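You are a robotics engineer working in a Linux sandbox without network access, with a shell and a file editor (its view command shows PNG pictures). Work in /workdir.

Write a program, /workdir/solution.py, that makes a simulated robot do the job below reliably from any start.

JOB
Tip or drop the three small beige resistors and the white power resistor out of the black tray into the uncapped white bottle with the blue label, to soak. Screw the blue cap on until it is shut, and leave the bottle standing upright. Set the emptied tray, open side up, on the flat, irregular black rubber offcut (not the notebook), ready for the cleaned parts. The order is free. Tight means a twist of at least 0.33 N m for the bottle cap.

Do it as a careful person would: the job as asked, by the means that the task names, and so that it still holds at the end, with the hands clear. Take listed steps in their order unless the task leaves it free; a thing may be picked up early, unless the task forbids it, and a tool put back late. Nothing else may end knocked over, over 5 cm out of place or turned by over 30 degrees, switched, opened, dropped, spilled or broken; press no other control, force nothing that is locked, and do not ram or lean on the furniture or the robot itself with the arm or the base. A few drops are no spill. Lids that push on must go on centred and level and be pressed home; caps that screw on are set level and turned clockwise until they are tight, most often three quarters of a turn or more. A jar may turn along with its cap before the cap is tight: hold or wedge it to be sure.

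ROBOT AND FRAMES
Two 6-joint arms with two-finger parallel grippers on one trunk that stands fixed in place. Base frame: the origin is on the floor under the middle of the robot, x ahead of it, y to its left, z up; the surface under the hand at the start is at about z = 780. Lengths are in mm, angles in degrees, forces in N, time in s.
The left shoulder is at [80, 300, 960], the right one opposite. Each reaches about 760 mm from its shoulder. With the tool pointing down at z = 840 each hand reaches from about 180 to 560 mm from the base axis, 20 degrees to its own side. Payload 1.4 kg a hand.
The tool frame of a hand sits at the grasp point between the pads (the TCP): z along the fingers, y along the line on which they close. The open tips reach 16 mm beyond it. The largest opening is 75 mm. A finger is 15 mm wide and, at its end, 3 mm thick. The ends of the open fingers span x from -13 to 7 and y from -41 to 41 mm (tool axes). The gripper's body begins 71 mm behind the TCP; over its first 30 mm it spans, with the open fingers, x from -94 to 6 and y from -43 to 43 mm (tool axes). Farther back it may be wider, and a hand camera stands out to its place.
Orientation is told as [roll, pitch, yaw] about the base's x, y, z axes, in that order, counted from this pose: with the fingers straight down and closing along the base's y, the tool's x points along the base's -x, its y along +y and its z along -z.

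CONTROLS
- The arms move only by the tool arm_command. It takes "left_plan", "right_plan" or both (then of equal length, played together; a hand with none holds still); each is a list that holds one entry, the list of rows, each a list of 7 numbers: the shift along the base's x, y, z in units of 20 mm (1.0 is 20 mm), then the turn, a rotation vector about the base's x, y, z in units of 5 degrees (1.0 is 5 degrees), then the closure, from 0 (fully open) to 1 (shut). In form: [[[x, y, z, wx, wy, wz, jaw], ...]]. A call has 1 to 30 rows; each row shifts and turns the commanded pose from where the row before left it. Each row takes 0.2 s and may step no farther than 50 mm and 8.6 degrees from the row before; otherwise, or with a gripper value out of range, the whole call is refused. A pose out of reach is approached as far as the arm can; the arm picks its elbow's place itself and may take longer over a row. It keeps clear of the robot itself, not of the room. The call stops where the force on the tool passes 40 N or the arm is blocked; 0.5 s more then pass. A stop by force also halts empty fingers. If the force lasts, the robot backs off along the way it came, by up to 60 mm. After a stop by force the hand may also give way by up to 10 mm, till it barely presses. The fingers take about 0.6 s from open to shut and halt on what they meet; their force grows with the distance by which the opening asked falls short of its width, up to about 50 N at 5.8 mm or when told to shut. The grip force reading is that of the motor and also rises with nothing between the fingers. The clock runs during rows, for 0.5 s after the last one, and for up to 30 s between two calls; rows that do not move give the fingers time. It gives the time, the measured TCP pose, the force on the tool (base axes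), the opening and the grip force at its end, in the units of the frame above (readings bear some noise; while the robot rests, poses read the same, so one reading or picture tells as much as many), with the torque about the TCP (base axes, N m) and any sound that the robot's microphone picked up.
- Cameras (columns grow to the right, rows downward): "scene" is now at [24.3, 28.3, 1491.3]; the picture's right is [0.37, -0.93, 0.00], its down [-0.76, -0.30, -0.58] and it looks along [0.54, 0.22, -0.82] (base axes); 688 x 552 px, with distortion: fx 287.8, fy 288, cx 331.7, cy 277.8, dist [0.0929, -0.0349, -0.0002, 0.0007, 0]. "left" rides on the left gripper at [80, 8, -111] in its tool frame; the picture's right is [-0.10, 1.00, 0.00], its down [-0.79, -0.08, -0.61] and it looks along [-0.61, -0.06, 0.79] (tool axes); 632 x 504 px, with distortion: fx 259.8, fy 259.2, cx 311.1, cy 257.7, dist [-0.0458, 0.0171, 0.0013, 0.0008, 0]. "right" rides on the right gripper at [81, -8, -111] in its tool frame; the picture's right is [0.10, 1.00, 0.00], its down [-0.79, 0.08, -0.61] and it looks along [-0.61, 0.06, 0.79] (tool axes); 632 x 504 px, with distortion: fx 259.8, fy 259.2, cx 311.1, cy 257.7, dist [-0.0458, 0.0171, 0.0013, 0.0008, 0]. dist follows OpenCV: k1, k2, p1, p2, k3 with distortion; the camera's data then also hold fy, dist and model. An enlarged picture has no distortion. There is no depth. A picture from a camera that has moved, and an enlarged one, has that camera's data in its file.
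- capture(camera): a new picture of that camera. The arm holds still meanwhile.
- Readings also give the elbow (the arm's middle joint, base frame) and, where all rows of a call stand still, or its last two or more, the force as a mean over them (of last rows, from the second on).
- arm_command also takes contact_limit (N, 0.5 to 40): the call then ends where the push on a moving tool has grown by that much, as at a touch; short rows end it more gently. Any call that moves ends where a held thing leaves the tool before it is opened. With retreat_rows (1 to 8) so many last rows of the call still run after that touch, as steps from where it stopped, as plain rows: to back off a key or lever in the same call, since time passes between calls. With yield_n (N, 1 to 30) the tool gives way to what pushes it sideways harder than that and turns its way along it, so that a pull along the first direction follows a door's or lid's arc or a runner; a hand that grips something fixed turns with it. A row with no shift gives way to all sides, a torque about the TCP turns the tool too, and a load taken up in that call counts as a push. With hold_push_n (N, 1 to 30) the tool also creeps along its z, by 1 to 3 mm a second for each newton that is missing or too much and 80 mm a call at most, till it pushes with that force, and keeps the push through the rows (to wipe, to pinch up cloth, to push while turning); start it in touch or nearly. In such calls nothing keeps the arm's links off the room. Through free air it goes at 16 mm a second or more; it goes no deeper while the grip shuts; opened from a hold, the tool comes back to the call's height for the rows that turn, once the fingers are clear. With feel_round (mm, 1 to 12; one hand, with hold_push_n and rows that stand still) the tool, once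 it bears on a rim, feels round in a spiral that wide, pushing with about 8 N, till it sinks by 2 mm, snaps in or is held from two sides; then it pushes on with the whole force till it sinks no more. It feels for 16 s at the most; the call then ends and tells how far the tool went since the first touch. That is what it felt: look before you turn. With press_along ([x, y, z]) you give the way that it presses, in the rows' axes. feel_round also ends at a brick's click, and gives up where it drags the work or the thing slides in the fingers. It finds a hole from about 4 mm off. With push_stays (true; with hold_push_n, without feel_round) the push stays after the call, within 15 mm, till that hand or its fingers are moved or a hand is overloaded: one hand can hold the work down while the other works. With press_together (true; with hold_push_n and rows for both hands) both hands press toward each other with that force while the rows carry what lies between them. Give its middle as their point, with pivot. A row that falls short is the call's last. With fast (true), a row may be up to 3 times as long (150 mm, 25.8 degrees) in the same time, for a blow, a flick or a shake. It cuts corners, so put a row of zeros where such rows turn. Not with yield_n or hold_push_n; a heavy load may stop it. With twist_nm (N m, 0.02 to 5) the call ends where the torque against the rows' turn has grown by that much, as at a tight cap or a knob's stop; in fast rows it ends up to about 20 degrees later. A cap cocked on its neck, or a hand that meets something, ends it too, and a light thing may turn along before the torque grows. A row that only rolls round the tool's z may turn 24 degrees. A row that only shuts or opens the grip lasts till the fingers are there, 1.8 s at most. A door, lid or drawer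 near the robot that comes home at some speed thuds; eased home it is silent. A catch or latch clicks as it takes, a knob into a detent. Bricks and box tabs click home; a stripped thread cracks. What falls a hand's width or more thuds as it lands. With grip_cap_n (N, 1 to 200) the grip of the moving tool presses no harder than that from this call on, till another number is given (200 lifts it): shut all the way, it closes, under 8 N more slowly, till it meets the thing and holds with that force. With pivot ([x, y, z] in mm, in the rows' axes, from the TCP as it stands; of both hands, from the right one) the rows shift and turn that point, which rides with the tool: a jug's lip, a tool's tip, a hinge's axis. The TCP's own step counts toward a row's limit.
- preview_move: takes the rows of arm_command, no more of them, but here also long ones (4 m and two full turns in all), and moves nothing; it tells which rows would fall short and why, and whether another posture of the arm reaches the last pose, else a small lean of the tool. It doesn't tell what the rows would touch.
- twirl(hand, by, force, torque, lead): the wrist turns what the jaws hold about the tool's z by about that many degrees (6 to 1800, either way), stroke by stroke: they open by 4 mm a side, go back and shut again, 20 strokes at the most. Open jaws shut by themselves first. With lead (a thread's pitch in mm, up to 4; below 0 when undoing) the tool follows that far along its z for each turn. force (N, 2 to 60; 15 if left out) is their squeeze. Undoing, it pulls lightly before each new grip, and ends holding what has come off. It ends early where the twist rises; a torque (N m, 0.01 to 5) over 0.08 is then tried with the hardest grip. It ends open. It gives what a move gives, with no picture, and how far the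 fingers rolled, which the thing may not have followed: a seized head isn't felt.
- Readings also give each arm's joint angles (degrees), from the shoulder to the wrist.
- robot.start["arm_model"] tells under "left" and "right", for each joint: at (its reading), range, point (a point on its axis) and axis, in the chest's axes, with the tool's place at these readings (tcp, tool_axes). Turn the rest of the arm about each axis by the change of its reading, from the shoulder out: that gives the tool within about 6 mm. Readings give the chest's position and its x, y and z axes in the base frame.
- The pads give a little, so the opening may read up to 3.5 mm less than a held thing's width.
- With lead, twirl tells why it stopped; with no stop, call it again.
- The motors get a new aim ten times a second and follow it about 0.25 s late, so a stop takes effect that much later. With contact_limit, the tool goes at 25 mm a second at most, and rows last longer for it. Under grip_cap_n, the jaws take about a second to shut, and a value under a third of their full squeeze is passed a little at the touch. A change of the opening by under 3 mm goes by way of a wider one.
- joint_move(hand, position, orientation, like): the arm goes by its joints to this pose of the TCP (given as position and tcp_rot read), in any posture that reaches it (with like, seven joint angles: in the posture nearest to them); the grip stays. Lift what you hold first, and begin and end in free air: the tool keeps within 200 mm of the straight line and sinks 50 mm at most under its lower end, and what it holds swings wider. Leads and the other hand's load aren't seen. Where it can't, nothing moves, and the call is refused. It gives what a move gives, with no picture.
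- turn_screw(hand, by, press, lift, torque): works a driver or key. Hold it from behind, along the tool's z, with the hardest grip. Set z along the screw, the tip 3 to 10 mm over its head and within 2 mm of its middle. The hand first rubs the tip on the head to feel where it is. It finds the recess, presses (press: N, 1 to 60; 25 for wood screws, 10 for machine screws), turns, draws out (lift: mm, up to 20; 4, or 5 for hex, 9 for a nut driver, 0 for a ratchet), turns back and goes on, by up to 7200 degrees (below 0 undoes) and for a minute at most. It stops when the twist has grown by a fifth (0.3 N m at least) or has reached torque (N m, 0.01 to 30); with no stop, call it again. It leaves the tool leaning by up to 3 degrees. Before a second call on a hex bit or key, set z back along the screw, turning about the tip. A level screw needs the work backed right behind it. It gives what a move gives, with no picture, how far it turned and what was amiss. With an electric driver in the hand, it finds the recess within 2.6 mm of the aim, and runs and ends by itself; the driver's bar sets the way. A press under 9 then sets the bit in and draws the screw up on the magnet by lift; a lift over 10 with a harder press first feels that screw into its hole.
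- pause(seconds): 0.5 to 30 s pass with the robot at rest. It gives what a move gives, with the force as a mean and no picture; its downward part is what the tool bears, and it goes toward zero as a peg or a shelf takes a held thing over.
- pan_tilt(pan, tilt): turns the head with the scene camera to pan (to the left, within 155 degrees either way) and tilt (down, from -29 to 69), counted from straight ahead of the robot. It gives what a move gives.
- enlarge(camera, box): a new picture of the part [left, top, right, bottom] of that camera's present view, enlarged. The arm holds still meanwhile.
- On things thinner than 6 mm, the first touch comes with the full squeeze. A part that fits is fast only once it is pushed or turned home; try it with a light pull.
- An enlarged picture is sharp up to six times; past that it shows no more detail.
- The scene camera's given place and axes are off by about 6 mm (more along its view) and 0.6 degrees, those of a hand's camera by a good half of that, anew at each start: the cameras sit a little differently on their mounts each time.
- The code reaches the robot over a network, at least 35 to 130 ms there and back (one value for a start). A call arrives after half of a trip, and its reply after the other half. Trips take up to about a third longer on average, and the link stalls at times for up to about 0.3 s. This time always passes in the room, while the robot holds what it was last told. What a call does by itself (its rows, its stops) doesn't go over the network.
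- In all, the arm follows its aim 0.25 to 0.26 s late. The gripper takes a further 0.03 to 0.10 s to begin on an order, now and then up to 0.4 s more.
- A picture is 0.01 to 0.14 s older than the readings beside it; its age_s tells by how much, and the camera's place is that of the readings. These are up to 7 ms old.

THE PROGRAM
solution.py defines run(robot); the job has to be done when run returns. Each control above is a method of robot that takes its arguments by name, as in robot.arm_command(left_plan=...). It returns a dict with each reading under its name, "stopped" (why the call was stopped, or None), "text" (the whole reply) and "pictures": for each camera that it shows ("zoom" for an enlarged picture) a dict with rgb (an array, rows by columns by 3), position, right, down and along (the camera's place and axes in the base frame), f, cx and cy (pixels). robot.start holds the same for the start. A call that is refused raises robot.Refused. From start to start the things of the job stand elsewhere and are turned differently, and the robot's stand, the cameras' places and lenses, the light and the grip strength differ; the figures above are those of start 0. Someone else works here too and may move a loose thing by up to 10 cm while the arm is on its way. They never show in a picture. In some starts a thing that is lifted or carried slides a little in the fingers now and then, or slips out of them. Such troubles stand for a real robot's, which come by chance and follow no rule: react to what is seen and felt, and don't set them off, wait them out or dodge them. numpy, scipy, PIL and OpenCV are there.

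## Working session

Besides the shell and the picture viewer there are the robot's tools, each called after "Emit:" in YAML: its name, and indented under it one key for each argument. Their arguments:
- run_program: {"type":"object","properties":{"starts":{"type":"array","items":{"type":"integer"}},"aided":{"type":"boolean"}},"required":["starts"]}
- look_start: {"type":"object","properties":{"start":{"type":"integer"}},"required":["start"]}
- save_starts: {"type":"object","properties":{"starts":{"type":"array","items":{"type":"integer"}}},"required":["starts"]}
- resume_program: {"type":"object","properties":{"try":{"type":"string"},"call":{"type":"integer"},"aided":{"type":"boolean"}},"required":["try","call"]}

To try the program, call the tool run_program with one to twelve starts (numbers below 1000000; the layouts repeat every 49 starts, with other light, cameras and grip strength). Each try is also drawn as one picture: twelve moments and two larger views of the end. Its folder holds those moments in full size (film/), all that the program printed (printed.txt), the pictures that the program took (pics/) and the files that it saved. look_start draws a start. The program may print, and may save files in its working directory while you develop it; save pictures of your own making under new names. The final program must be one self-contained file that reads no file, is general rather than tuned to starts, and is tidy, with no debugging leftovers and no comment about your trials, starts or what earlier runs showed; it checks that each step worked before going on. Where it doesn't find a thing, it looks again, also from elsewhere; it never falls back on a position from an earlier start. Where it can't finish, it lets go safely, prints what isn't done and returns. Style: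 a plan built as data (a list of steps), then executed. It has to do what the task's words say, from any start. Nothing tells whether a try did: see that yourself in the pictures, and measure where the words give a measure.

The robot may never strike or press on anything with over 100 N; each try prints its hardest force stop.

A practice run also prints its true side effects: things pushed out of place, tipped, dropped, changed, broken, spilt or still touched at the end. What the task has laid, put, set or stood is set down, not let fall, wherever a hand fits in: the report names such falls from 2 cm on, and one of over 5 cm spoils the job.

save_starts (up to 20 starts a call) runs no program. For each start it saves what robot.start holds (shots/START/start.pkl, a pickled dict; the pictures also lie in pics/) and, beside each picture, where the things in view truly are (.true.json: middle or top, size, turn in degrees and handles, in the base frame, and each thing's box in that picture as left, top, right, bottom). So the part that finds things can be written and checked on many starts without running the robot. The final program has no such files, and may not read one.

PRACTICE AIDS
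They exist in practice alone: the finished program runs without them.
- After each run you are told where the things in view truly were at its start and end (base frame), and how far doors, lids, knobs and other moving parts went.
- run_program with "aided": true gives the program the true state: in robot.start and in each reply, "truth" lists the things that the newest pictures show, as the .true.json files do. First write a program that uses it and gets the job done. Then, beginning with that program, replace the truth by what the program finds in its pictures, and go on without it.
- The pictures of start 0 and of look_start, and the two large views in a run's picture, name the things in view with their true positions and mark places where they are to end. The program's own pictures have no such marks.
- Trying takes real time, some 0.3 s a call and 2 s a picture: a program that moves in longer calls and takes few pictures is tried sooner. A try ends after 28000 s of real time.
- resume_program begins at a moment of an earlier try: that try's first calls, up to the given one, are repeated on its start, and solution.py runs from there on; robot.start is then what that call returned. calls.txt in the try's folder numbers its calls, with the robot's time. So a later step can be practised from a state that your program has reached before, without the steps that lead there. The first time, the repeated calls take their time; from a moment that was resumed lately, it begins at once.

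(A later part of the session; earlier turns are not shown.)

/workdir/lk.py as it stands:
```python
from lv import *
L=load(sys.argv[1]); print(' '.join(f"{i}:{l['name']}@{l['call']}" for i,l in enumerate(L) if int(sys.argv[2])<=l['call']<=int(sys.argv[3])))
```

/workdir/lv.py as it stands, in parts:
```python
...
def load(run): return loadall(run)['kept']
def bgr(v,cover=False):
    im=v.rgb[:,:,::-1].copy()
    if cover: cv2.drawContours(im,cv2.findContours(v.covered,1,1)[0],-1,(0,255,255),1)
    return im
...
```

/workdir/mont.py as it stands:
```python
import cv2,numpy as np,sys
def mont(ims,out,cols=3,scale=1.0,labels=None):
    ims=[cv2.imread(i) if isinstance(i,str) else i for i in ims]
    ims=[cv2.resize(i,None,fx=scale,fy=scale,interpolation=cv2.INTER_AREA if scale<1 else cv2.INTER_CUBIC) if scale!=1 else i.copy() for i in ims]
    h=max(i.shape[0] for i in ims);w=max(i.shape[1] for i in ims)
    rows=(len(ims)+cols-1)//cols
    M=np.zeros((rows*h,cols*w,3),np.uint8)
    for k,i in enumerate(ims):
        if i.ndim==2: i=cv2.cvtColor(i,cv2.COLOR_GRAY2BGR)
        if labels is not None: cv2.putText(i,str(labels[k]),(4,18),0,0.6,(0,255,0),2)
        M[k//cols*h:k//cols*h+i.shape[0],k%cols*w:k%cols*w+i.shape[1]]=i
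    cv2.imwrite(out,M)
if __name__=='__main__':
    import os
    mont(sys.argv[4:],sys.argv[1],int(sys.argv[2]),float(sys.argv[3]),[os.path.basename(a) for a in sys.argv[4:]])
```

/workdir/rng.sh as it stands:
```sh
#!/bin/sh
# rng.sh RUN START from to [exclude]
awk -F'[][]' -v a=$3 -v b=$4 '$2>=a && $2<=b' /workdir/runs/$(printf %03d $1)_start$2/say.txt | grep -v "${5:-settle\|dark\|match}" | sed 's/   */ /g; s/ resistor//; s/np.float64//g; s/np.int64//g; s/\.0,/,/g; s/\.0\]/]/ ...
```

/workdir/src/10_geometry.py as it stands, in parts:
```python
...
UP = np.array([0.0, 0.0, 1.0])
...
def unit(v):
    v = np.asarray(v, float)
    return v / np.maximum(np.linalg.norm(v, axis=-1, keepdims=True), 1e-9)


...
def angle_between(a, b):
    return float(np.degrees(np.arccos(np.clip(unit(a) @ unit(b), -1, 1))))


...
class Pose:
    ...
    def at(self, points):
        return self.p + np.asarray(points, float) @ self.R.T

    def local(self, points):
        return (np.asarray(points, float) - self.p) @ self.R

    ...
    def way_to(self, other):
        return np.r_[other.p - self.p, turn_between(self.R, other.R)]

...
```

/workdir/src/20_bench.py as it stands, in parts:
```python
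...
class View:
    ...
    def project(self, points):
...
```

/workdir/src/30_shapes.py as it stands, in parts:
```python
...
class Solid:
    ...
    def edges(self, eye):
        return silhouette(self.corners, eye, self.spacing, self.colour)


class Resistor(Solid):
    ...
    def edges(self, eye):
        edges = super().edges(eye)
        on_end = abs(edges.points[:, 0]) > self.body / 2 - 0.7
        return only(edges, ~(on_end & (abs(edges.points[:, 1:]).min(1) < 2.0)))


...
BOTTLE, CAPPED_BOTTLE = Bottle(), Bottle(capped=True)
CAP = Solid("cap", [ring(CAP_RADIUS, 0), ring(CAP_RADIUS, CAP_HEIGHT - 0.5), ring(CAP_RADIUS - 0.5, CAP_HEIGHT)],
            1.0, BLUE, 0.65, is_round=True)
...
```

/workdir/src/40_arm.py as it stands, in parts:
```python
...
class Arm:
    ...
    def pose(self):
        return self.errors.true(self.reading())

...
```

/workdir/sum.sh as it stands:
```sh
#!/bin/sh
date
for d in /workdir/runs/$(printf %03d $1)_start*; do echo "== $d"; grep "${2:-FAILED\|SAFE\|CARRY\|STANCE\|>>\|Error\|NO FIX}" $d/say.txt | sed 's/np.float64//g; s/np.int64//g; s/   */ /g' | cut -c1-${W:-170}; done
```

Emit:
run_program:
  starts: [3,10,20,12,35,14,26,0,7,30,24,23]
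  aided: true

```text
start 3: the program ran to its end; ended at 798 s after 498 calls; force stops 0; side effects: resistor on the floor; spare resistor on the floor; resistor was dropped, not set down; spare resistor was dropped, not set down; picture: runs/019_start3/film.png
truly, at the start (base frame, mm): small resistor middle [549.0, -169.0, 788.0], turned -126.0 degrees; alcohol bottle middle [461.0, 228.0, 852.0], turned -96.0 degrees; small resistor middle [569.0, -184.0, 788.0], turned -126.0 degrees; small resistor middle [609.0, -214.0, 788.0], turned -126.0 degrees; power resistor middle [589.0, -199.0, 789.0], turned -126.0 degrees; screw tray middle [585.0, -196.0, 788.0], turned -126.0 degrees; antistatic rubber offcut middle [555.0, 53.0, 781.0], turned -90.0 degrees; bottle cap middle [620.0, 310.0, 787.0], turned -90.0 degrees; blackened fuse middle [770.0, -350.0, 783.0], turned 10.0 degrees; empty antistatic bag middle [600.0, 39.0, 784.0], turned -52.0 degrees; black test probe middle [630.0, -644.0, 790.0], turned -87.0 degrees; glass fuse middle [780.0, -450.0, 783.0], turned -20.0 degrees; red test probe middle [630.0, -671.0, 790.0], turned -87.0 degrees; nine volt battery middle [810.0, -155.0, 804.0], turned -102.0 degrees
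truly, at the end (base frame, mm): alcohol bottle middle [463.0, 227.0, 852.0], turned -102.0 degrees; screw tray middle [545.0, 64.0, 793.0], turned -90.0 degrees; antistatic rubber offcut middle [555.0, 53.0, 781.0], turned -90.0 degrees
Trying to drop the resistors into the bottle: the right camera does not see the bottle where it was.
While drawing back: the right arm does not reach [ 592. -192.  837.].
While drawing back: the right arm does not reach [ 592. -192.  837.].
While drawing back: the right arm does not reach [ 592. -192.  837.].
Trying to drop the resistors into the bottle: the right camera does not see the bottle where it was.
While drawing back: the right arm does not reach [ 620. -203.  839.].
While drawing back: the right arm does not reach [ 620. -203.  839.].
While drawing back: the right arm does not reach [ 620. -203.  839.].
Only 2 resistors were seen to go into the bottle, but no other is to be found.
Done.

start 10: the program ran to its end; ended at 813 s after 628 calls; force stops 0; side effects: none; picture: runs/019_start10/film.png
truly, at the start (base frame, mm): alcohol bottle middle [513.0, -100.0, 852.0], turned -2.0 degrees; small resistor middle [223.0, -392.0, 788.0], turned -82.0 degrees; small resistor middle [272.0, -385.0, 788.0], turned -82.0 degrees; power resistor middle [247.0, -389.0, 789.0], turned -82.0 degrees; screw tray middle [243.0, -390.0, 788.0], turned -82.0 degrees; antistatic rubber offcut middle [350.0, -222.0, 781.0], turned -135.0 degrees; empty antistatic bag middle [372.0, -265.0, 784.0], turned -97.0 degrees; bottle cap middle [481.0, -184.0, 787.0], turned -135.0 degrees; marker pen middle [613.0, -299.0, 789.0], turned -17.0 degrees; cross screwdriver middle [525.0, -508.0, 795.0], turned -73.0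 degrees; nine volt battery middle [383.0, -550.0, 804.0], turned -147.0 degrees; notebook middle [800.0, -218.0, 786.0], turned -122.0 degrees; insulating tape middle [574.0, -670.0, 789.0], turned -135.0 degrees
truly, at the end (base frame, mm): alcohol bottle middle [466.0, -73.0, 852.0], turned -2.0 degrees; screw tray middle [266.0, -401.0, 788.0], turned -82.0 degrees; antistatic rubber offcut middle [350.0, -222.0, 781.0], turned -135.0 degrees; circuit board middle [163.0, -856.0, 787.0], turned -141.0 degrees
truly, parts that move: spray button slides from 0 (shut) to 6 (open) mm: -0 at the start, -0 to -0 on the way, -0 at the end
Trying to lay the cap on the bottle: the cap does not sit level on the neck.
Trying to lay the cap on the bottle: the cap is not to be seen.
Trying to lay the cap on the bottle: the cap is not to be seen.
Trying to lay the cap on the bottle: the cap is not to be seen.
Trying to lay the cap on the bottle: the cap is not to be seen.
Not done: lay the cap on the bottle; screw the cap tight; set the tray on the rubber offcut; leave the bottle upright where it stood.

start 20: the program ran to its end; ended at 592 s after 437 calls; force stops 0; side effects: none; picture: runs/019_start20/film.png
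truly, at the start (base frame, mm): small resistor middle [176.0, -532.0, 788.0], turned -79.0 degrees; alcohol bottle middle [441.0, -82.0, 852.0], turned -123.0 degrees; small resistor middle [201.0, -527.0, 788.0], turned -79.0 degrees; small resistor middle [250.0, -517.0, 788.0], turned -79.0 degrees; power resistor middle [226.0, -522.0, 789.0], turned -79.0 degrees; screw tray middle [221.0, -523.0, 788.0], turned -79.0 degrees; antistatic rubber offcut middle [300.0, -343.0, 781.0], turned -135.0 degrees; nine volt battery middle [333.0, -671.0, 804.0], turned -147.0 degrees; blackened fuse middle [120.0, -827.0, 783.0], turned -35.0 degrees; lithium cell middle [364.0, -834.0, 794.0], turned -131.0 degrees; lithium cell middle [348.0, -853.0, 794.0], turned -131.0 degrees; cell tray middle [339.0, -863.0, 788.0], turned -131.0 degrees; cross screwdriver middle [474.0, -629.0, 795.0], turned -73.0 degrees; empty antistatic bag middle [321.0, -385.0, 784.0], turned -97.0 degrees; circuit board middle [163.0, -926.0, 787.0], turned -141.0 degrees; glass fuse middle [57.0, -905.0, 783.0], turned -65.0 degrees
truly, at the end (base frame, mm): small resistor middle [425.0, -83.0, 788.0], turned -85.0 degrees; alcohol bottle middle [438.0, -86.0, 852.0], turned -124.0 degrees; small resistor middle [451.0, -71.0, 801.0], turned -40.0 degrees; small resistor middle [456.0, -80.0, 788.0], turned -77.0 degrees; power resistor middle [438.0, -86.0, 801.0], turned -110.0 degrees; screw tray middle [303.0, -325.0, 793.0], turned -135.0 degrees; antistatic rubber offcut middle [300.0, -343.0, 781.0], turned -135.0 degrees
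truly, parts that move: spray button slides from 0 (shut) to 6 (open) mm: -0 at the start, -0 to -0 on the way, -0 at the end
Done.

start 12: the program ran to its end; ended at 1165 s after 815 calls; force stops 0; side effects: none; picture: runs/019_start12/film.png
truly, at the start (base frame, mm): small resistor middle [475.0, -390.0, 788.0], turned -15.0 degrees; alcohol bottle middle [504.0, 89.0, 852.0], turned 78.0 degrees; small resistor middle [482.0, -366.0, 788.0], turned -15.0 degrees; small resistor middle [495.0, -318.0, 788.0], turned -15.0 degrees; power resistor middle [488.0, -342.0, 789.0], turned -15.0 degrees; screw tray middle [487.0, -347.0, 788.0], turned -15.0 degrees; antistatic rubber offcut middle [455.0, -103.0, 781.0], turned -90.0 degrees; bottle cap middle [520.0, 160.0, 787.0], turned -90.0 degrees; black test probe middle [530.0, -794.0, 790.0], turned -87.0 degrees; red test probe middle [530.0, -821.0, 790.0], turned -87.0 degrees; notebook middle [770.0, 219.0, 786.0], turned -77.0 degrees; marker pen middle [695.0, 29.0, 789.0], turned 28.0 degrees; empty antistatic bag middle [500.0, -117.0, 784.0], turned -52.0 degrees
truly, at the end (base frame, mm): alcohol bottle middle [480.0, 77.0, 852.0], turned 77.0 degrees; screw tray middle [446.0, -89.0, 793.0], turned -90.0 degrees; antistatic rubber offcut middle [455.0, -103.0, 781.0], turned -90.0 degrees
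Trying to drop the resistors into the bottle: the right camera does not see the bottle where it was.
Trying to drop the resistors into the bottle: the right hand was stopped: forced drop.
Trying to drop the resistors into the bottle: the right camera does not see the bottle where it was.
Trying to drop the resistors into the bottle: the right camera does not see the bottle where it was.
Trying to drop the resistors into the bottle: the right camera does not see the bottle where it was.
Done.

start 35: the program ran to its end; ended at 822 s after 613 calls; force stops 0; side effects: none; picture: runs/019_start35/film.png
truly, at the start (base frame, mm): small resistor middle [505.0, -141.0, 788.0], turned -165.0 degrees; alcohol bottle middle [382.0, 150.0, 852.0], turned 89.0 degrees; small resistor middle [512.0, -165.0, 788.0], turned -165.0 degrees; small resistor middle [525.0, -213.0, 788.0], turned -165.0 degrees; power resistor middle [518.0, -189.0, 789.0], turned -165.0 degrees; screw tray middle [517.0, -184.0, 788.0], turned -165.0 degrees; antistatic rubber offcut middle [405.0, 54.0, 781.0], turned -90.0 degrees; bottle cap middle [470.0, 210.0, 787.0], turned -90.0 degrees; empty antistatic bag middle [450.0, 40.0, 784.0], turned -52.0 degrees; marker pen middle [645.0, 186.0, 789.0], turned 28.0 degrees; nine volt battery middle [660.0, -154.0, 804.0], turned -102.0 degrees; notebook middle [720.0, 376.0, 786.0], turned -77.0 degrees; glass fuse middle [630.0, -550.0, 783.0], turned -20.0 degrees; pliers middle [723.0, 94.0, 788.0], turned 18.0 degrees; lithium cell middle [797.0, -283.0, 794.0], turned -86.0 degrees; lithium cell middle [799.0, -308.0, 794.0], turned -86.0 degrees
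truly, at the end (base frame, mm): alcohol bottle middle [359.0, 190.0, 852.0], turned 85.0 degrees; screw tray middle [396.0, 71.0, 793.0], turned -90.0 degrees; antistatic rubber offcut middle [405.0, 54.0, 781.0], turned -90.0 degrees
truly, parts that move: spray button slides from 0 (shut) to 6 (open) mm: -0 at the start, -0 to -0 on the way, -0 at the end
Trying to drop the resistors into the bottle: the right hand was stopped: forced drop.
Done.

start 14: the program ran to its end; ended at 828 s after 654 calls; force stops 0; side effects: alcohol/cap tipped; picture: runs/019_start14/film.png
truly, at the start (base frame, mm): small resistor middle [586.0, -108.0, 788.0], turned -64.0 degrees; alcohol bottle middle [503.0, 191.0, 852.0], turned 164.0 degrees; small resistor middle [608.0, -97.0, 788.0], turned -64.0 degrees; small resistor middle [653.0, -75.0, 788.0], turned -64.0 degrees; power resistor middle [630.0, -86.0, 789.0], turned -64.0 degrees; screw tray middle [626.0, -88.0, 788.0], turned -64.0 degrees; antistatic rubber offcut middle [505.0, 72.0, 781.0], turned -90.0 degrees; bottle cap middle [570.0, 260.0, 787.0], turned -90.0 degrees; empty antistatic bag middle [550.0, 58.0, 784.0], turned -52.0 degrees; blackened fuse middle [720.0, -400.0, 783.0], turned 10.0 degrees; marker pen middle [745.0, 204.0, 789.0], turned 28.0 degrees; nine volt battery middle [760.0, -136.0, 804.0], turned -102.0 degrees; black test probe middle [580.0, -694.0, 790.0], turned -87.0 degrees; notebook middle [820.0, 394.0, 786.0], turned -77.0 degrees
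truly, at the end (base frame, mm): alcohol bottle middle [503.0, 191.0, 852.0], turned 164.0 degrees; screw tray middle [579.0, -122.0, 788.0], turned -64.0 degrees; antistatic rubber offcut middle [505.0, 72.0, 781.0], turned -90.0 degrees
Trying to lay the cap on the bottle: the cap is not to be seen.
Trying to lay the cap on the bottle: the cap is not to be seen.
Trying to lay the cap on the bottle: the cap is not to be seen.
Trying to lay the cap on the bottle: the cap is not to be seen.
Not done: lay the cap on the bottle; screw the cap tight; set the tray on the rubber offcut; leave the bottle upright where it stood.

start 26: the program ran to its end; ended at 667 s after 485 calls; force stops 0; side effects: none; picture: runs/019_start26/film.png
truly, at the start (base frame, mm): small resistor middle [620.0, -130.0, 788.0], turned 159.0 degrees; alcohol bottle middle [422.0, 154.0, 852.0], turned 102.0 degrees; small resistor middle [611.0, -153.0, 788.0], turned 159.0 degrees; small resistor middle [593.0, -200.0, 788.0], turned 159.0 degrees; power resistor middle [602.0, -177.0, 789.0], turned 159.0 degrees; screw tray middle [604.0, -172.0, 788.0], turned 159.0 degrees; antistatic rubber offcut middle [455.0, 5.0, 781.0], turned -90.0 degrees; bottle cap middle [520.0, 260.0, 787.0], turned -90.0 degrees; empty antistatic bag middle [500.0, -9.0, 784.0], turned -52.0 degrees; nine volt battery middle [710.0, -203.0, 804.0], turned -102.0 degrees; marker pen middle [695.0, 137.0, 789.0], turned 28.0 degrees; notebook middle [770.0, 327.0, 786.0], turned -77.0 degrees; circuit board middle [770.0, -440.0, 787.0], turned -96.0 degrees
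truly, at the end (base frame, mm): alcohol bottle middle [423.0, 156.0, 852.0], turned 102.0 degrees; screw tray middle [447.0, 18.0, 793.0], turned 90.0 degrees; antistatic rubber offcut middle [455.0, 5.0, 781.0], turned -90.0 degrees
Done.

start 0: the program ran to its end; ended at 812 s after 567 calls; force stops 0; side effects: none; picture: runs/019_start0/film.png
truly, at the start (base frame, mm): small resistor middle [558.0, -128.0, 788.0], turned 69.0 degrees; alcohol bottle middle [513.0, 228.0, 852.0], turned -81.0 degrees; small resistor middle [535.0, -119.0, 788.0], turned 69.0 degrees; small resistor middle [488.0, -101.0, 788.0], turned 69.0 degrees; power resistor middle [511.0, -110.0, 789.0], turned 69.0 degrees; screw tray middle [516.0, -112.0, 788.0], turned 69.0 degrees; antistatic rubber offcut middle [455.0, 73.0, 781.0], turned -90.0 degrees; bottle cap middle [520.0, 160.0, 787.0], turned -90.0 degrees; empty antistatic bag middle [500.0, 59.0, 784.0], turned -52.0 degrees; marker pen middle [695.0, 205.0, 789.0], turned 28.0 degrees; nine volt battery middle [710.0, -135.0, 804.0], turned -102.0 degrees; notebook middle [770.0, 395.0, 786.0], turned -77.0 degrees; glass fuse middle [680.0, -600.0, 783.0], turned -20.0 degrees; pliers middle [773.0, 113.0, 788.0], turned 18.0 degrees
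truly, at the end (base frame, mm): alcohol bottle middle [490.0, 242.0, 852.0], turned -80.0 degrees; screw tray middle [447.0, 88.0, 793.0], turned 90.0 degrees; antistatic rubber offcut middle [455.0, 73.0, 781.0], turned -90.0 degrees
truly, parts that move: spray button slides from 0 (shut) to 6 (open) mm: -0 at the start, -0 to -0 on the way, -0 at the end
Trying to drop the resistors into the bottle: the right camera does not see the bottle where it was.
Done.

start 7: the program ran to its end; ended at 744 s after 603 calls; force stops 0; side effects: alcohol/cap tipped; picture: runs/019_start7/film.png
truly, at the start (base frame, mm): small resistor middle [523.0, -216.0, 788.0], turned -30.0 degrees; alcohol bottle middle [516.0, 175.0, 852.0], turned -17.0 degrees; small resistor middle [536.0, -194.0, 788.0], turned -30.0 degrees; small resistor middle [561.0, -151.0, 788.0], turned -30.0 degrees; power resistor middle [548.0, -173.0, 789.0], turned -30.0 degrees; screw tray middle [546.0, -177.0, 788.0], turned -30.0 degrees; antistatic rubber offcut middle [413.0, 38.0, 781.0], turned -90.0 degrees; bottle cap middle [520.0, 260.0, 787.0], turned -90.0 degrees; empty antistatic bag middle [458.0, 24.0, 784.0], turned -52.0 degrees; marker pen middle [653.0, 170.0, 789.0], turned 28.0 degrees; nine volt battery middle [668.0, -170.0, 804.0], turned -102.0 degrees; notebook middle [728.0, 360.0, 786.0], turned -77.0 degrees; circuit board middle [770.0, -440.0, 787.0], turned -96.0 degrees; pliers middle [731.0, 78.0, 788.0], turned 18.0 degrees; cross screwdriver middle [738.0, -40.0, 795.0], turned -28.0 degrees
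truly, at the end (base frame, mm): alcohol bottle middle [468.0, 162.0, 852.0], turned -17.0 degrees; screw tray middle [548.0, -172.0, 788.0], turned -30.0 degrees; antistatic rubber offcut middle [413.0, 38.0, 781.0], turned -90.0 degrees
Trying to lay the cap on the bottle: the cap does not sit level on the neck.
Trying to lay the cap on the bottle: the cap is not to be seen.
Trying to lay the cap on the bottle: the cap is not to be seen.
Trying to lay the cap on the bottle: the cap is not to be seen.
Trying to lay the cap on the bottle: the cap is not to be seen.
Not done: lay the cap on the bottle; screw the cap tight; set the tray on the rubber offcut; leave the bottle upright where it stood.

start 30: the program ran to its end; ended at 966 s after 649 calls; force stops 0; side effects: spare resistor on the floor; spare resistor was dropped, not set down; picture: runs/019_start30/film.png
truly, at the start (base frame, mm): small resistor middle [541.0, -97.0, 788.0], turned 157.0 degrees; alcohol bottle middle [490.0, 270.0, 852.0], turned -131.0 degrees; small resistor middle [531.0, -120.0, 788.0], turned 157.0 degrees; small resistor middle [511.0, -166.0, 788.0], turned 157.0 degrees; power resistor middle [521.0, -143.0, 789.0], turned 157.0 degrees; screw tray middle [523.0, -138.0, 788.0], turned 157.0 degrees; antistatic rubber offcut middle [463.0, 38.0, 781.0], turned -90.0 degrees; bottle cap middle [570.0, 260.0, 787.0], turned -90.0 degrees; empty antistatic bag middle [508.0, 24.0, 784.0], turned -52.0 degrees; marker pen middle [703.0, 170.0, 789.0], turned 28.0 degrees; blackened fuse middle [720.0, -400.0, 783.0], turned 10.0 degrees; nine volt battery middle [718.0, -170.0, 804.0], turned -102.0 degrees; notebook middle [778.0, 360.0, 786.0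], turned -77.0 degrees; black test probe middle [580.0, -694.0, 790.0], turned -87.0 degrees
truly, at the end (base frame, mm): alcohol bottle middle [455.0, 258.0, 852.0], turned -131.0 degrees; screw tray middle [455.0, 51.0, 793.0], turned 89.0 degrees; antistatic rubber offcut middle [463.0, 38.0, 781.0], turned -90.0 degrees
Trying to drop the resistors into the bottle: the right camera does not see the bottle where it was.
Trying to drop the resistors into the bottle: the right camera does not see the bottle where it was.
While drawing back: the right arm does not reach [549. -89. 838.].
While drawing back: the right arm does not reach [549. -89. 838.].
While drawing back: the right arm does not reach [549. -89. 838.].
Only 3 resistors were seen to go into the bottle, but no other is to be found.
Done.

start 24: the program ran to its end; ended at 797 s after 584 calls; force stops 0; side effects: none; picture: runs/019_start24/film.png
truly, at the start (base frame, mm): small resistor middle [528.0, -112.0, 788.0], turned -52.0 degrees; alcohol bottle middle [441.0, 240.0, 852.0], turned 116.0 degrees; small resistor middle [547.0, -96.0, 788.0], turned -52.0 degrees; small resistor middle [587.0, -66.0, 788.0], turned -52.0 degrees; power resistor middle [567.0, -81.0, 789.0], turned -52.0 degrees; screw tray middle [563.0, -84.0, 788.0], turned -52.0 degrees; antistatic rubber offcut middle [455.0, 113.0, 781.0], turned -90.0 degrees; bottle cap middle [520.0, 210.0, 787.0], turned -90.0 degrees; empty antistatic bag middle [500.0, 99.0, 784.0], turned -52.0 degrees; nine volt battery middle [710.0, -95.0, 804.0], turned -102.0 degrees; marker pen middle [695.0, 245.0, 789.0], turned 28.0 degrees
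truly, at the end (base frame, mm): alcohol bottle middle [419.0, 254.0, 852.0], turned 110.0 degrees; screw tray middle [445.0, 126.0, 793.0], turned -89.0 degrees; antistatic rubber offcut middle [455.0, 113.0, 781.0], turned -90.0 degrees
truly, parts that move: spray button slides from 0 (shut) to 6 (open) mm: -0 at the start, -0 to -0 on the way, -0 at the end
Done.

start 23: the program ran to its end; ended at 676 s after 474 calls; force stops 0; side effects: none; picture: runs/019_start23/film.png
truly, at the start (base frame, mm): small resistor middle [221.0, -418.0, 788.0], turned -165.0 degrees; alcohol bottle middle [419.0, -26.0, 852.0], turned 16.0 degrees; small resistor middle [227.0, -442.0, 788.0], turned -165.0 degrees; screw tray middle [232.0, -461.0, 788.0], turned -165.0 degrees; antistatic rubber offcut middle [303.0, -269.0, 781.0], turned -135.0 degrees; empty antistatic bag middle [325.0, -311.0, 784.0], turned -97.0 degrees; bottle cap middle [481.0, -184.0, 787.0], turned -135.0 degrees; marker pen middle [566.0, -346.0, 789.0], turned -17.0 degrees; pliers middle [557.0, -466.0, 788.0], turned -27.0 degrees; cross screwdriver middle [478.0, -554.0, 795.0], turned -73.0 degrees; notebook middle [754.0, -264.0, 786.0], turned -122.0 degrees
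truly, at the end (base frame, mm): alcohol bottle middle [420.0, -24.0, 852.0], turned 16.0 degrees; screw tray middle [303.0, -255.0, 793.0], turned -135.0 degrees; antistatic rubber offcut middle [303.0, -269.0, 781.0], turned -135.0 degrees; circuit board middle [163.0, -856.0, 787.0], turned -141.0 degrees
truly, parts that move: spray button slides from 0 (shut) to 6 (open) mm: -0 at the start, -0 to -0 on the way, -0 at the end
Done.
```

```bash
cd /workdir && W=120 ./sum.sh 19 "FAILED\|PICK\|AGAIN\|>>\|Error\|NO FIX\|CAP grip" | grep -v "not to be seen" | sed 's/<.*//' | tr '\n' ' ' | sed 's/== /\n/g; s/the right camera does not see the bottle where it was/NOBOTTLE/g; s/PICK right/Pr/g; s/PICK left/Pl/g'
```

```text
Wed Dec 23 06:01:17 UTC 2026 
/workdir/runs/019_start0 [100] Pr 7.0  [183] Pr 0.0  [226] Pr 9.89  [247] FAILED NOBOTTLE [260] Pr 9.89  [300] Pr 15.62  [362] CAP grip left  
/workdir/runs/019_start10 [105] Pr 0.0  [160] Pr 0.0  [205] Pr 0.0  [294] Pr 0.0  [373] CAP grip right  [409] FAILED the cap does not sit level on the neck 
/workdir/runs/019_start12 [100] Pr 0.0  [125] FAILED NOBOTTLE [137] Pr 0.0  [160] >> arm_command forced drop [] [160] FAILED the right hand was stopped: forced drop [169] Pr 0.0  [214] Pr 0.0  [241] FAILED NOBOTTLE [254] Pr 0.0  [279] FAILED NOBOTTLE [292] Pr 0.0  [342] Pr 0.0  [368] FAILED NOBOTTLE [381] Pr 0.0  [490] Pl 7.0  [561] CAP grip left  
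/workdir/runs/019_start14 [118] Pr 0.0  [171] Pr 7.0  [213] Pr 14.0  [264] Pr 14.0  [378] CAP grip left  
/workdir/runs/019_start20 [68] Pr 0.0  [107] Pr 0.0  [151] Pr 0.0  [191] Pr 0.0  [255] CAP grip right  
/workdir/runs/019_start23 [68] Pr 0.0  [112] Pr 0.0  [152] Pr 0.0  [191] Pr 0.0  [257] CAP grip right  
/workdir/runs/019_start24 [99] Pr 0.0  [141] Pr 7.0  [182] Pr 14.0  [282] Pr 14.0  [353] CAP grip left  
/workdir/runs/019_start26 [102] Pr 0.0  [151] Pr 7.0  [195] Pr 14.0  [240] Pr 14.0  [311] CAP grip left  
/workdir/runs/019_start3 [68] Pr 9.89  [109] Pr 15.62  [133] FAILED NOBOTTLE [143] Pr 15.62  [144] >> arm_command None ['heard: thud'] [201] Pr 19.7  [212] AGAIN [-1.1 0.1 -5.4 -0. 0.4 -0.2] [228] FAILED NOBOTTLE [305] CAP grip left  [344] >> arm_command None ['heard: thud, thud'] 
/workdir/runs/019_start30 [128] Pr 7.0  [188] Pr 7.0  [254] Pr 9.89  [279] FAILED NOBOTTLE [292] Pr 9.89  [306] AGAIN [-4. -0.1 -7.4 -0.3 1. 0.2] [352] Pr 15.62  [379] FAILED NOBOTTLE [455] NO FIX [468] CAP grip left  [505] >> arm_command None ['heard: thud'] 
/workdir/runs/019_start35 [112] Pr 0.0  [130] >> arm_command forced drop [] [130] FAILED the right hand was stopped: forced drop [139] Pr 0.0  [206] Pr 0.0  [250] Pr 0.0  [361] Pr 14.0  [433] CAP grip left  
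/workdir/runs/019_start7 [105] Pr 7.0  [152] Pr 7.0  [194] Pr 9.89  [240] Pr 15.62  [310] CAP grip left  [344] >> arm_command None ['heard: thud'] [348] FAILED the cap does not sit level on the neck 
```

```bash
cd /workdir && cat > t29.py <<'E'
from lv import *
from mont import mont
ims=[];lab=[]
for r,c in (('19.0',247),('19.12',125),('19.12',241),('19.12',279),('19.3',133),('19.3',228),('19.30',279),('19.30',379)):
    l=[l for l in load(r) if l['call']==c and l['name']=='bottle'][0]; v=l['view']; im=bgr(v,True); P=l['fit']
    for p in v.project(P.at(BOTTLE.edges(P.local(v.pose.p)).points)): cv2.circle(im,tuple(np.rint(np.clip(p,-999,2000)*16).astype(int).tolist()),16,(0,0,255),-1,cv2.LINE_AA,4)
    ims.append(im);lab.append(f"{r}@{c} {l['support']:.2f}")
mont(ims,'v/a.png',4,0.7,lab)
E
python t29.py; for a in "0 240 247" "12 119 125" "3 126 133"; do ./rng.sh 19 $a "settle\|route\|COMP\| go \|off\|hand"; done
```

```text
[243] examine scene bottle [-0.1 -0.2 0.1 0.1 -0.1 0. ] 0.56
[247] gauge bottle [0. 0. 0. 0. 0. 0.] 0.0
[247] FAILED the right camera does not see the bottle where it was
[122] gauge bottle [-24. -39.1 -4.2 0.2 -0.2 0. ] 0.47
[125] gauge bottle [-3.9 2.7 5.1 0.2 -0.3 0. ] 0.34
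[125] FAILED the right camera does not see the bottle where it was
[129] examine scene bottle [-1.5 -1. 0.3 -0. 0.1 0. ] 0.62
[133] gauge bottle [0. 0. 0. 0. 0. 0.] 0.0
[133] FAILED the right camera does not see the bottle where it was
```

View /workdir/v/a.png

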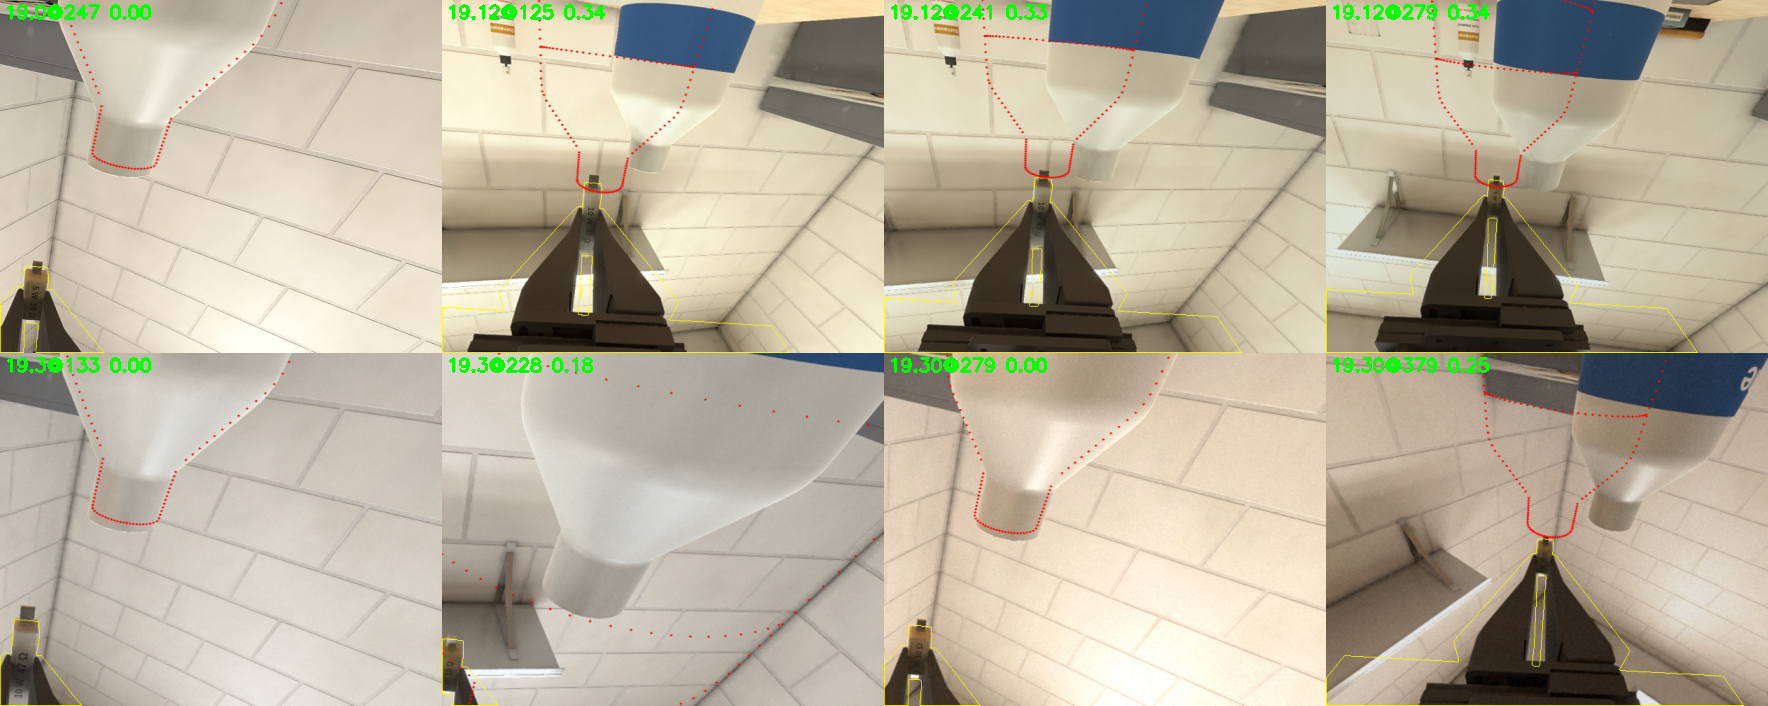

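```bash
cd /workdir && for a in "7 310 348" "10 373 409" "14 378 420"; do echo "== $a"; W=130 ./rng.sh 19 $a "settle\|route\|match\| go \|fix\|dark\|examine\|off \|found"; done; python lk.py 19.7 338 352;  python lk.py 19.10 400 414; python lk.py 19.14 405 425
```

```text
== 7 310 348
[310] CAP grip left <[-6.9 0. 18.9] x[-0.94, 0, -0.34] z[0.34, 0, -0.94]>
[327] gripped cap 30.2 36.0 [-0.8 0.4 0.5 -0.3 0. -0.1]
[329] in hand 30.2 [ 1.8 0.3 17.9] [ 1.1 0.3 -1.4 -0.1 -1.9 0. ] 1.0
[332] gauge bottle [-0.2 0.9 2.4 -0. -0.4 -0. ] 0.96
[335] gauge bottle [ 0.6 -0.6 -0.3 -0. -0.1 -0. ] 0.95
[336] in hand 30.2 [ 1.8 0.3 17.8] [ 0. 0. -0.1 -0. -0. 0. ] 1.0
[336] COMPARE cap true [-1.2 0.7 14. ] true-seen [ 0.7 -0.2 -0.5] 2 0
[341] gauge bottle [ 0. 0.3 -0.4 -0. 0. -0. ] 0.94
[342] in hand 30.2 [ 1.9 0.3 17.8] [ 0. 0. -0. -0. 0.1 0. ] 1.0
[342] COMPARE cap true [ 2.2 -0.5 13. ] true-seen [ 1.4 -0.5 -0.3] 1 0
[343] z [-1.6 0.9 0.2 0.4 0.8 -0.2]
[343] COMPARE cap true [ 3.4 -1.2 7. ] true-seen [ 1.5 -0.7 -0.2] 1 0
[344] >> arm_command None ['heard: thud']
[347] gauge bottle [-0.5 -0.1 0.8 -0. 0.1 0. ] 0.97
[348] on neck left <[ -0. 0. 136.5] x[1, -0, -0] z[-0, 0, 1]> 0.0
[348] TRUTH [('alcohol', [468, 162, 852], -17, 0), ('bottle ', [665, 100, 795], -109, 143)]
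[348] FAILED the cap does not sit level on the neck
== 10 373 409
[373] CAP grip right <[-6.9 0. 18.9] x[-0.94, 0, -0.34] z[0.34, 0, -0.94]>
[389] gripped cap 29.8 33.2 [-0.7 -0.6 -0.2 0.1 0.3 -0.2]
[391] in hand 29.8 [ 1.5 -0.3 18.3] [ 0.7 -0.3 -1.7 0. -1.9 0. ] 1.0
[394] gauge bottle [ 0.8 -0.3 2.2 0.4 -0.3 -0. ] 0.96
[397] gauge bottle [ 1. -1.3 0.7 0.1 -0.1 -0. ] 0.92
[398] in hand 29.8 [ 1.8 -0.4 17.9] [ 0.3 -0.1 -0.5 -0.1 0.5 0. ] 0.98
[398] COMPARE cap true [ 0.2 2.2 11. ] true-seen [ 0.8 -0.5 -0.5] 2 0
[402] gauge bottle [ 0.3 -0.3 -0.6 -0.2 -0.1 -0. ] 0.89
[403] in hand 29.8 [ 1.6 -0.3 18.2] [-0.2 0.1 0.3 0. -0.4 0. ] 1.0
[403] COMPARE cap true [ 0.9 -0.5 14. ] true-seen [ 0.7 -0.1 -1.1] 2 0
[404] z [-1.2 -1.9 0.1 -0.1 0.7 -0.1]
[404] COMPARE cap true [2.7 0.7 7. ] true-seen [ 0.7 -0.2 -0.3] 1 0
[408] gauge bottle [-1.1 0.5 -0. 0. 0.2 -0. ] 0.96
[409] on neck right <[ 0.1 0.6 136.5] x[1, 0, 0] z[-0, 0.02, 1]> 0.34
[409] TRUTH [('alcohol', [466, -73, 852], -2, 0), ('bottle ', [468, -71, 926], -102, 27)]
[409] FAILED the cap does not sit level on the neck
== 14 378 420
[378] CAP grip left <[-3.1 11.5 17.6] x[-0.2, 0.74, -0.64] z[0.17, -0.62, -0.77]>
[393] gripped cap 30.2 33.6 [ 0.6 0. 1.4 -0.2 0.3 0.1]
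[395] in hand 30.2 [ 3.6 0.3 17.8] [ 2.4 0.3 -2.4 -0. -1.5 -0. ] 1.0
[398] gauge bottle [ 1.3 0.8 -0.6 -0. -0.4 -0. ] 0.96
[401] gauge bottle [-0.4 0.3 -0.2 -0. -0.1 0. ] 0.81
[402] in hand 30.2 [ 4.2 0.4 16.9] [ 0.6 0.1 -0.9 -0. 0.4 0. ] 1.0
[402] COMPARE cap true [ 3.2 -0.2 15. ] true-seen [ 3.6 -0.1 -0.7] 2 0
[403] z [-6.8 1.8 0. 0.5 1.8 0.1]
[403] COMPARE cap true [ 9.5 -0.5 7. ] true-seen [ 2.2 -0.5 -0.6] 1 0
[407] gauge bottle [-0. -0.4 1.1 0. 0.2 0. ] 0.97
[408] on neck left <[ 0.7 1.2 138.5] x[1, 0, -0.02] z[0.02, 0.01, 1]> 0.47
[408] TRUTH [('alcohol', [503, 191, 852], 164, 0), ('bottle ', [517, 187, 919], -15, 54)]
[412] on neck scene <[ 0.5 -2.3 134.8] x[1, -0, -0.01] z[0.01, -0.02, 1]> 0.22
[412] TRUTH [('alcohol', [503, 191, 852], 164, 0)]
[412] 05:40:52 70 ACT lay the cap on the bottle
[413] on neck scene <[ 0.5 -2.3 134.8] x[1, -0, -0.01] z[0.01, -0.02, 1]> 0.22
[413] TRUTH [('alcohol', [503, 191, 852], 164, 0)]
148:bottle@341 149:held@342 150:bottle@347 151:cap@348 152:scene@350 153:bottle@351 154:cap@352
176:bottle@402 177:held@403 178:bottle@408 179:cap@409 180:scene@412 181:bottle@413 182:bottle@414
176:bottle@407 177:cap@408 178:scene@410 179:bottle@411 180:cap@412 181:cap@413 182:scene@414 183:cap@415 184:cap@416 185:cap@417 186:cap@418 187:cap@420 188:cap@421 189:wide@424 190:cap@425
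```

```bash
cd /workdir && for r in 017 018 019; do for d in runs/${r}_*; do grep -A1 "\] z \[" $d/say.txt | sed 's/   */ /g; s/COMPARE cap//' | tr '\n' ' ' | sed "s|^|${d#runs/} |"; echo; done; done | grep z | cut -c1-150
```

```text
018_start1 [327] z [ 0.7 0.9 7.9 0.1 0. -0.2] [327]  true [ 0.9 -0.5 -1. ] true-seen [ 2. -0.1 -0.5] 1 1 
018_start31 [371] z [ 1. -0.5 8.2 0.1 0.2 0. ] [371]  true [ 1. 0.3 -1. ] true-seen [ 2.1 0. -0.1] 1 1 
018_start33 [318] z [-3.8 -0.3 8.6 0. 0.5 -0.2] [318]  true [ 1. -0. -1.] true-seen [-2.9 -0.3 0.2] 1 1 
018_start34 [375] z [-0.2 0.7 8.2 -0.1 -0.3 0.1] [375]  true [ 1. -0. -1.] true-seen [ 0.9 0.7 -0.1] 1 1 
018_start35 [732] z [ 0.5 0.2 8.1 -0.1 -0.2 0.1] [732]  true [ 1. 0.3 -1. ] true-seen [ 1.5 0.5 -0.2] 1 1 
018_start4 [395] z [-0.8 0.6 8.5 -0.1 -0.1 0.1] [395]  true [-1. 0. -1.] true-seen [-1.8 0.6 0.2] 1 1 
018_start5 [329] z [ 0.7 -0.3 7.5 0.2 0.2 -0.4] [329]  true [0. 0. 0.] true-seen [ 0.7 -0.1 0.1] 1 0 
018_start6 [390] z [-0.2 0.5 7.8 0.1 -0.2 -0.1] [390]  true [ 0.9 0.5 -1. ] true-seen [ 0.5 0.9 -0.5] 1 1 
019_start0 [388] z [ 1.5 -0.6 6.3 -0.1 -0.3 -0. ] [388]  true [0. 0. 0.] true-seen [ 1.5 -0.6 -1. ] 2 0 
019_start10 [404] z [-1.2 -1.9 0.1 -0.1 0.7 -0.1] [404]  true [2.7 0.7 7. ] true-seen [ 0.7 -0.2 -0.3] 1 0 
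019_start12 [589] z [-0.5 0.2 1.9 0.2 0.5 -0.1] [589]  true [2.2 0.1 7. ] true-seen [ 1.8 -0. 1.5] 1 0 
019_start14 [403] z [-6.8 1.8 0. 0.5 1.8 0.1] [403]  true [ 9.5 -0.5 7. ] true-seen [ 2.2 -0.5 -0.6] 1 0 
019_start20 [287] z [ 1.1 1.2 7.8 0. -0.1 -0.1] [287]  true [ 0. 0. -1.] true-seen [ 1.6 0.5 -0.6] 1 1 
019_start23 [286] z [-1.6 -1.3 0.7 -0.4 0.7 0. ] [286]  true [2.7 0.7 7. ] true-seen [0.7 0.4 0.2] 1 1 
019_start24 [377] z [-0.4 -0.4 5.3 -0.1 0.1 -0. ] [377]  true [1. 0.3 2. ] true-seen [ 0.7 -0.2 -0. ] 2 0 
019_start26 [336] z [ 0. -0.7 6.1 0.2 -0.2 0.1] [336]  true [ 1.2 -0.7 1. ] true-seen [ 1.5 -1.3 -0.2] 2 0 
019_start3 [332] z [-0.5 1.4 8.3 0.3 -0.2 0.1] [332]  true [ 0. 0. -1.] true-seen [-0.8 1.3 0. ] 1 0 
019_start30 [493] z [-0.3 -0.5 0.7 0. 0.9 -0.1] [493]  true [1. 1. 7.] true-seen [0.6 0.5 0.3] 0 0 
019_start35 [463] z [-0. -0.6 7.8 0. 0.1 -0.2] [463]  true [ 1. 0.3 -1. ] true-seen [ 1.1 -0.4 -0.6] 1 1 
019_start7 [343] z [-1.6 0.9 0.2 0.4 0.8 -0.2] [343]  true [ 3.4 -1.2 7. ] true-seen [ 1.5 -0.7 -0.2] 1 0 
```

```bash
cd /workdir && cat > t30.py <<'E'
from lv import *
from mont import mont
ims=[];lab=[];H=[]
for d in sorted(glob.glob('runs/019_*')):
    s=d.split('start')[1]; L=load('19.'+s)
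    l=[l for l in L if l['name']=='held' and l['shape']=='cap'][0]; v=l['view'];A=l['anchor'];P=l['fit']; v.rgb; v.covered
    H.append((s,dict(v.__dict__,pose=(v.pose.p,v.pose.R)),(A.p,A.R)))
    sight=unit(A.p-v.pose.p); dd=P.at(7*UP)-A.at(7*UP)
    cmpr=[x.split('true-seen')[1].split(']')[0] for x in open(d+'/say.txt') if 'COMPARE cap' in x][:-1]
    print(s,'lean',round(angle_between(A.R[:,2],-UP)),'sight %.1f'%(dd@sight),'perp',(dd-sight*(dd@sight)).round(1),'rot',A.way_to(P)[3:].round(1),cmpr[:2])
    if s in('14','7','3'):
        im=bgr(v,True)
        for p in v.project(P.at(CAP.edges(P.local(v.pose.p)).points)): cv2.circle(im,tuple(np.rint(p*16).astype(int).tolist()),12,(0,0,255),-1,cv2.LINE_AA,4)
        for p in v.project(A.at(CAP.edges(A.local(v.pose.p)).points)): cv2.circle(im,tuple(np.rint(p*16).astype(int).tolist()),12,(0,255,0),-1,cv2.LINE_AA,4)
        ims.append(im);lab.append(s)
pickle.dump(H,open('capheld.pkl','wb'))
mont(ims,'v/a.png',3,1,lab)
E
python t30.py
```

```text
0 lean 20 sight -2.2 perp [0.6 0.2 0.4] rot [-0.1 -1.6  0. ] [' [ 2.  -0.2 -0.8']
10 lean 20 sight -2.0 perp [-0.1 -0.2 -0. ] rot [ 0.  -1.9  0. ] [' [ 0.8 -0.5 -0.5', ' [ 0.7 -0.1 -1.1']
12 lean 30 sight -2.2 perp [0.5 0.2 0.3] rot [ 0.  -1.6 -0. ] [' [ 1.8 -1.1 -0.5', ' [ 1.4 -0.5  0.1']
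14 lean 40 sight -3.5 perp [0.7 0.1 0.5] rot [-0.  -1.5 -0. ] [' [ 3.6 -0.1 -0.7']
20 lean 20 sight -2.1 perp [ 0.4 -0.2  0.3] rot [ 0.  -1.8 -0. ] [' [ 1.8 -0.1 -0. ', ' [ 1.6 -0.4 -0.1']
23 lean 30 sight -1.9 perp [ 0.5 -0.3  0.3] rot [-0.  -1.5  0. ] [' [ 1.7 -0.5  0.3', ' [ 1.5 -0.2  0.4']
24 lean 10 sight -2.5 perp [0.3 0.1 0.2] rot [-0.  -2.3 -0. ] [' [ 0.8 -0.4  0. ']
26 lean 20 sight -2.2 perp [0.2 0.3 0.2] rot [ 0.  -1.9  0. ] [' [ 1.  -0.  -0.8']
3 lean 30 sight -2.8 perp [0.7 0.1 0.4] rot [-0.1 -1.3  0. ] [' [1.5 0.3 0. ', ' [ 1.8 -0.4  0.1']
30 lean 20 sight -1.8 perp [-0.   0.1 -0. ] rot [ 0.1 -1.3 -0. ] [' [ 0.4  0.3 -0.6']
35 lean 20 sight -1.8 perp [0.4 0.3 0.3] rot [-0.1 -2.1  0. ] [' [ 1.5 -0.5 -1. ', ' [ 1.6 -0.5 -0.3']
7 lean 20 sight -2.0 perp [0.4 0.1 0.2] rot [-0.1 -1.9  0. ] [' [ 0.7 -0.2 -0.5', ' [ 1.4 -0.5 -0.3']
```

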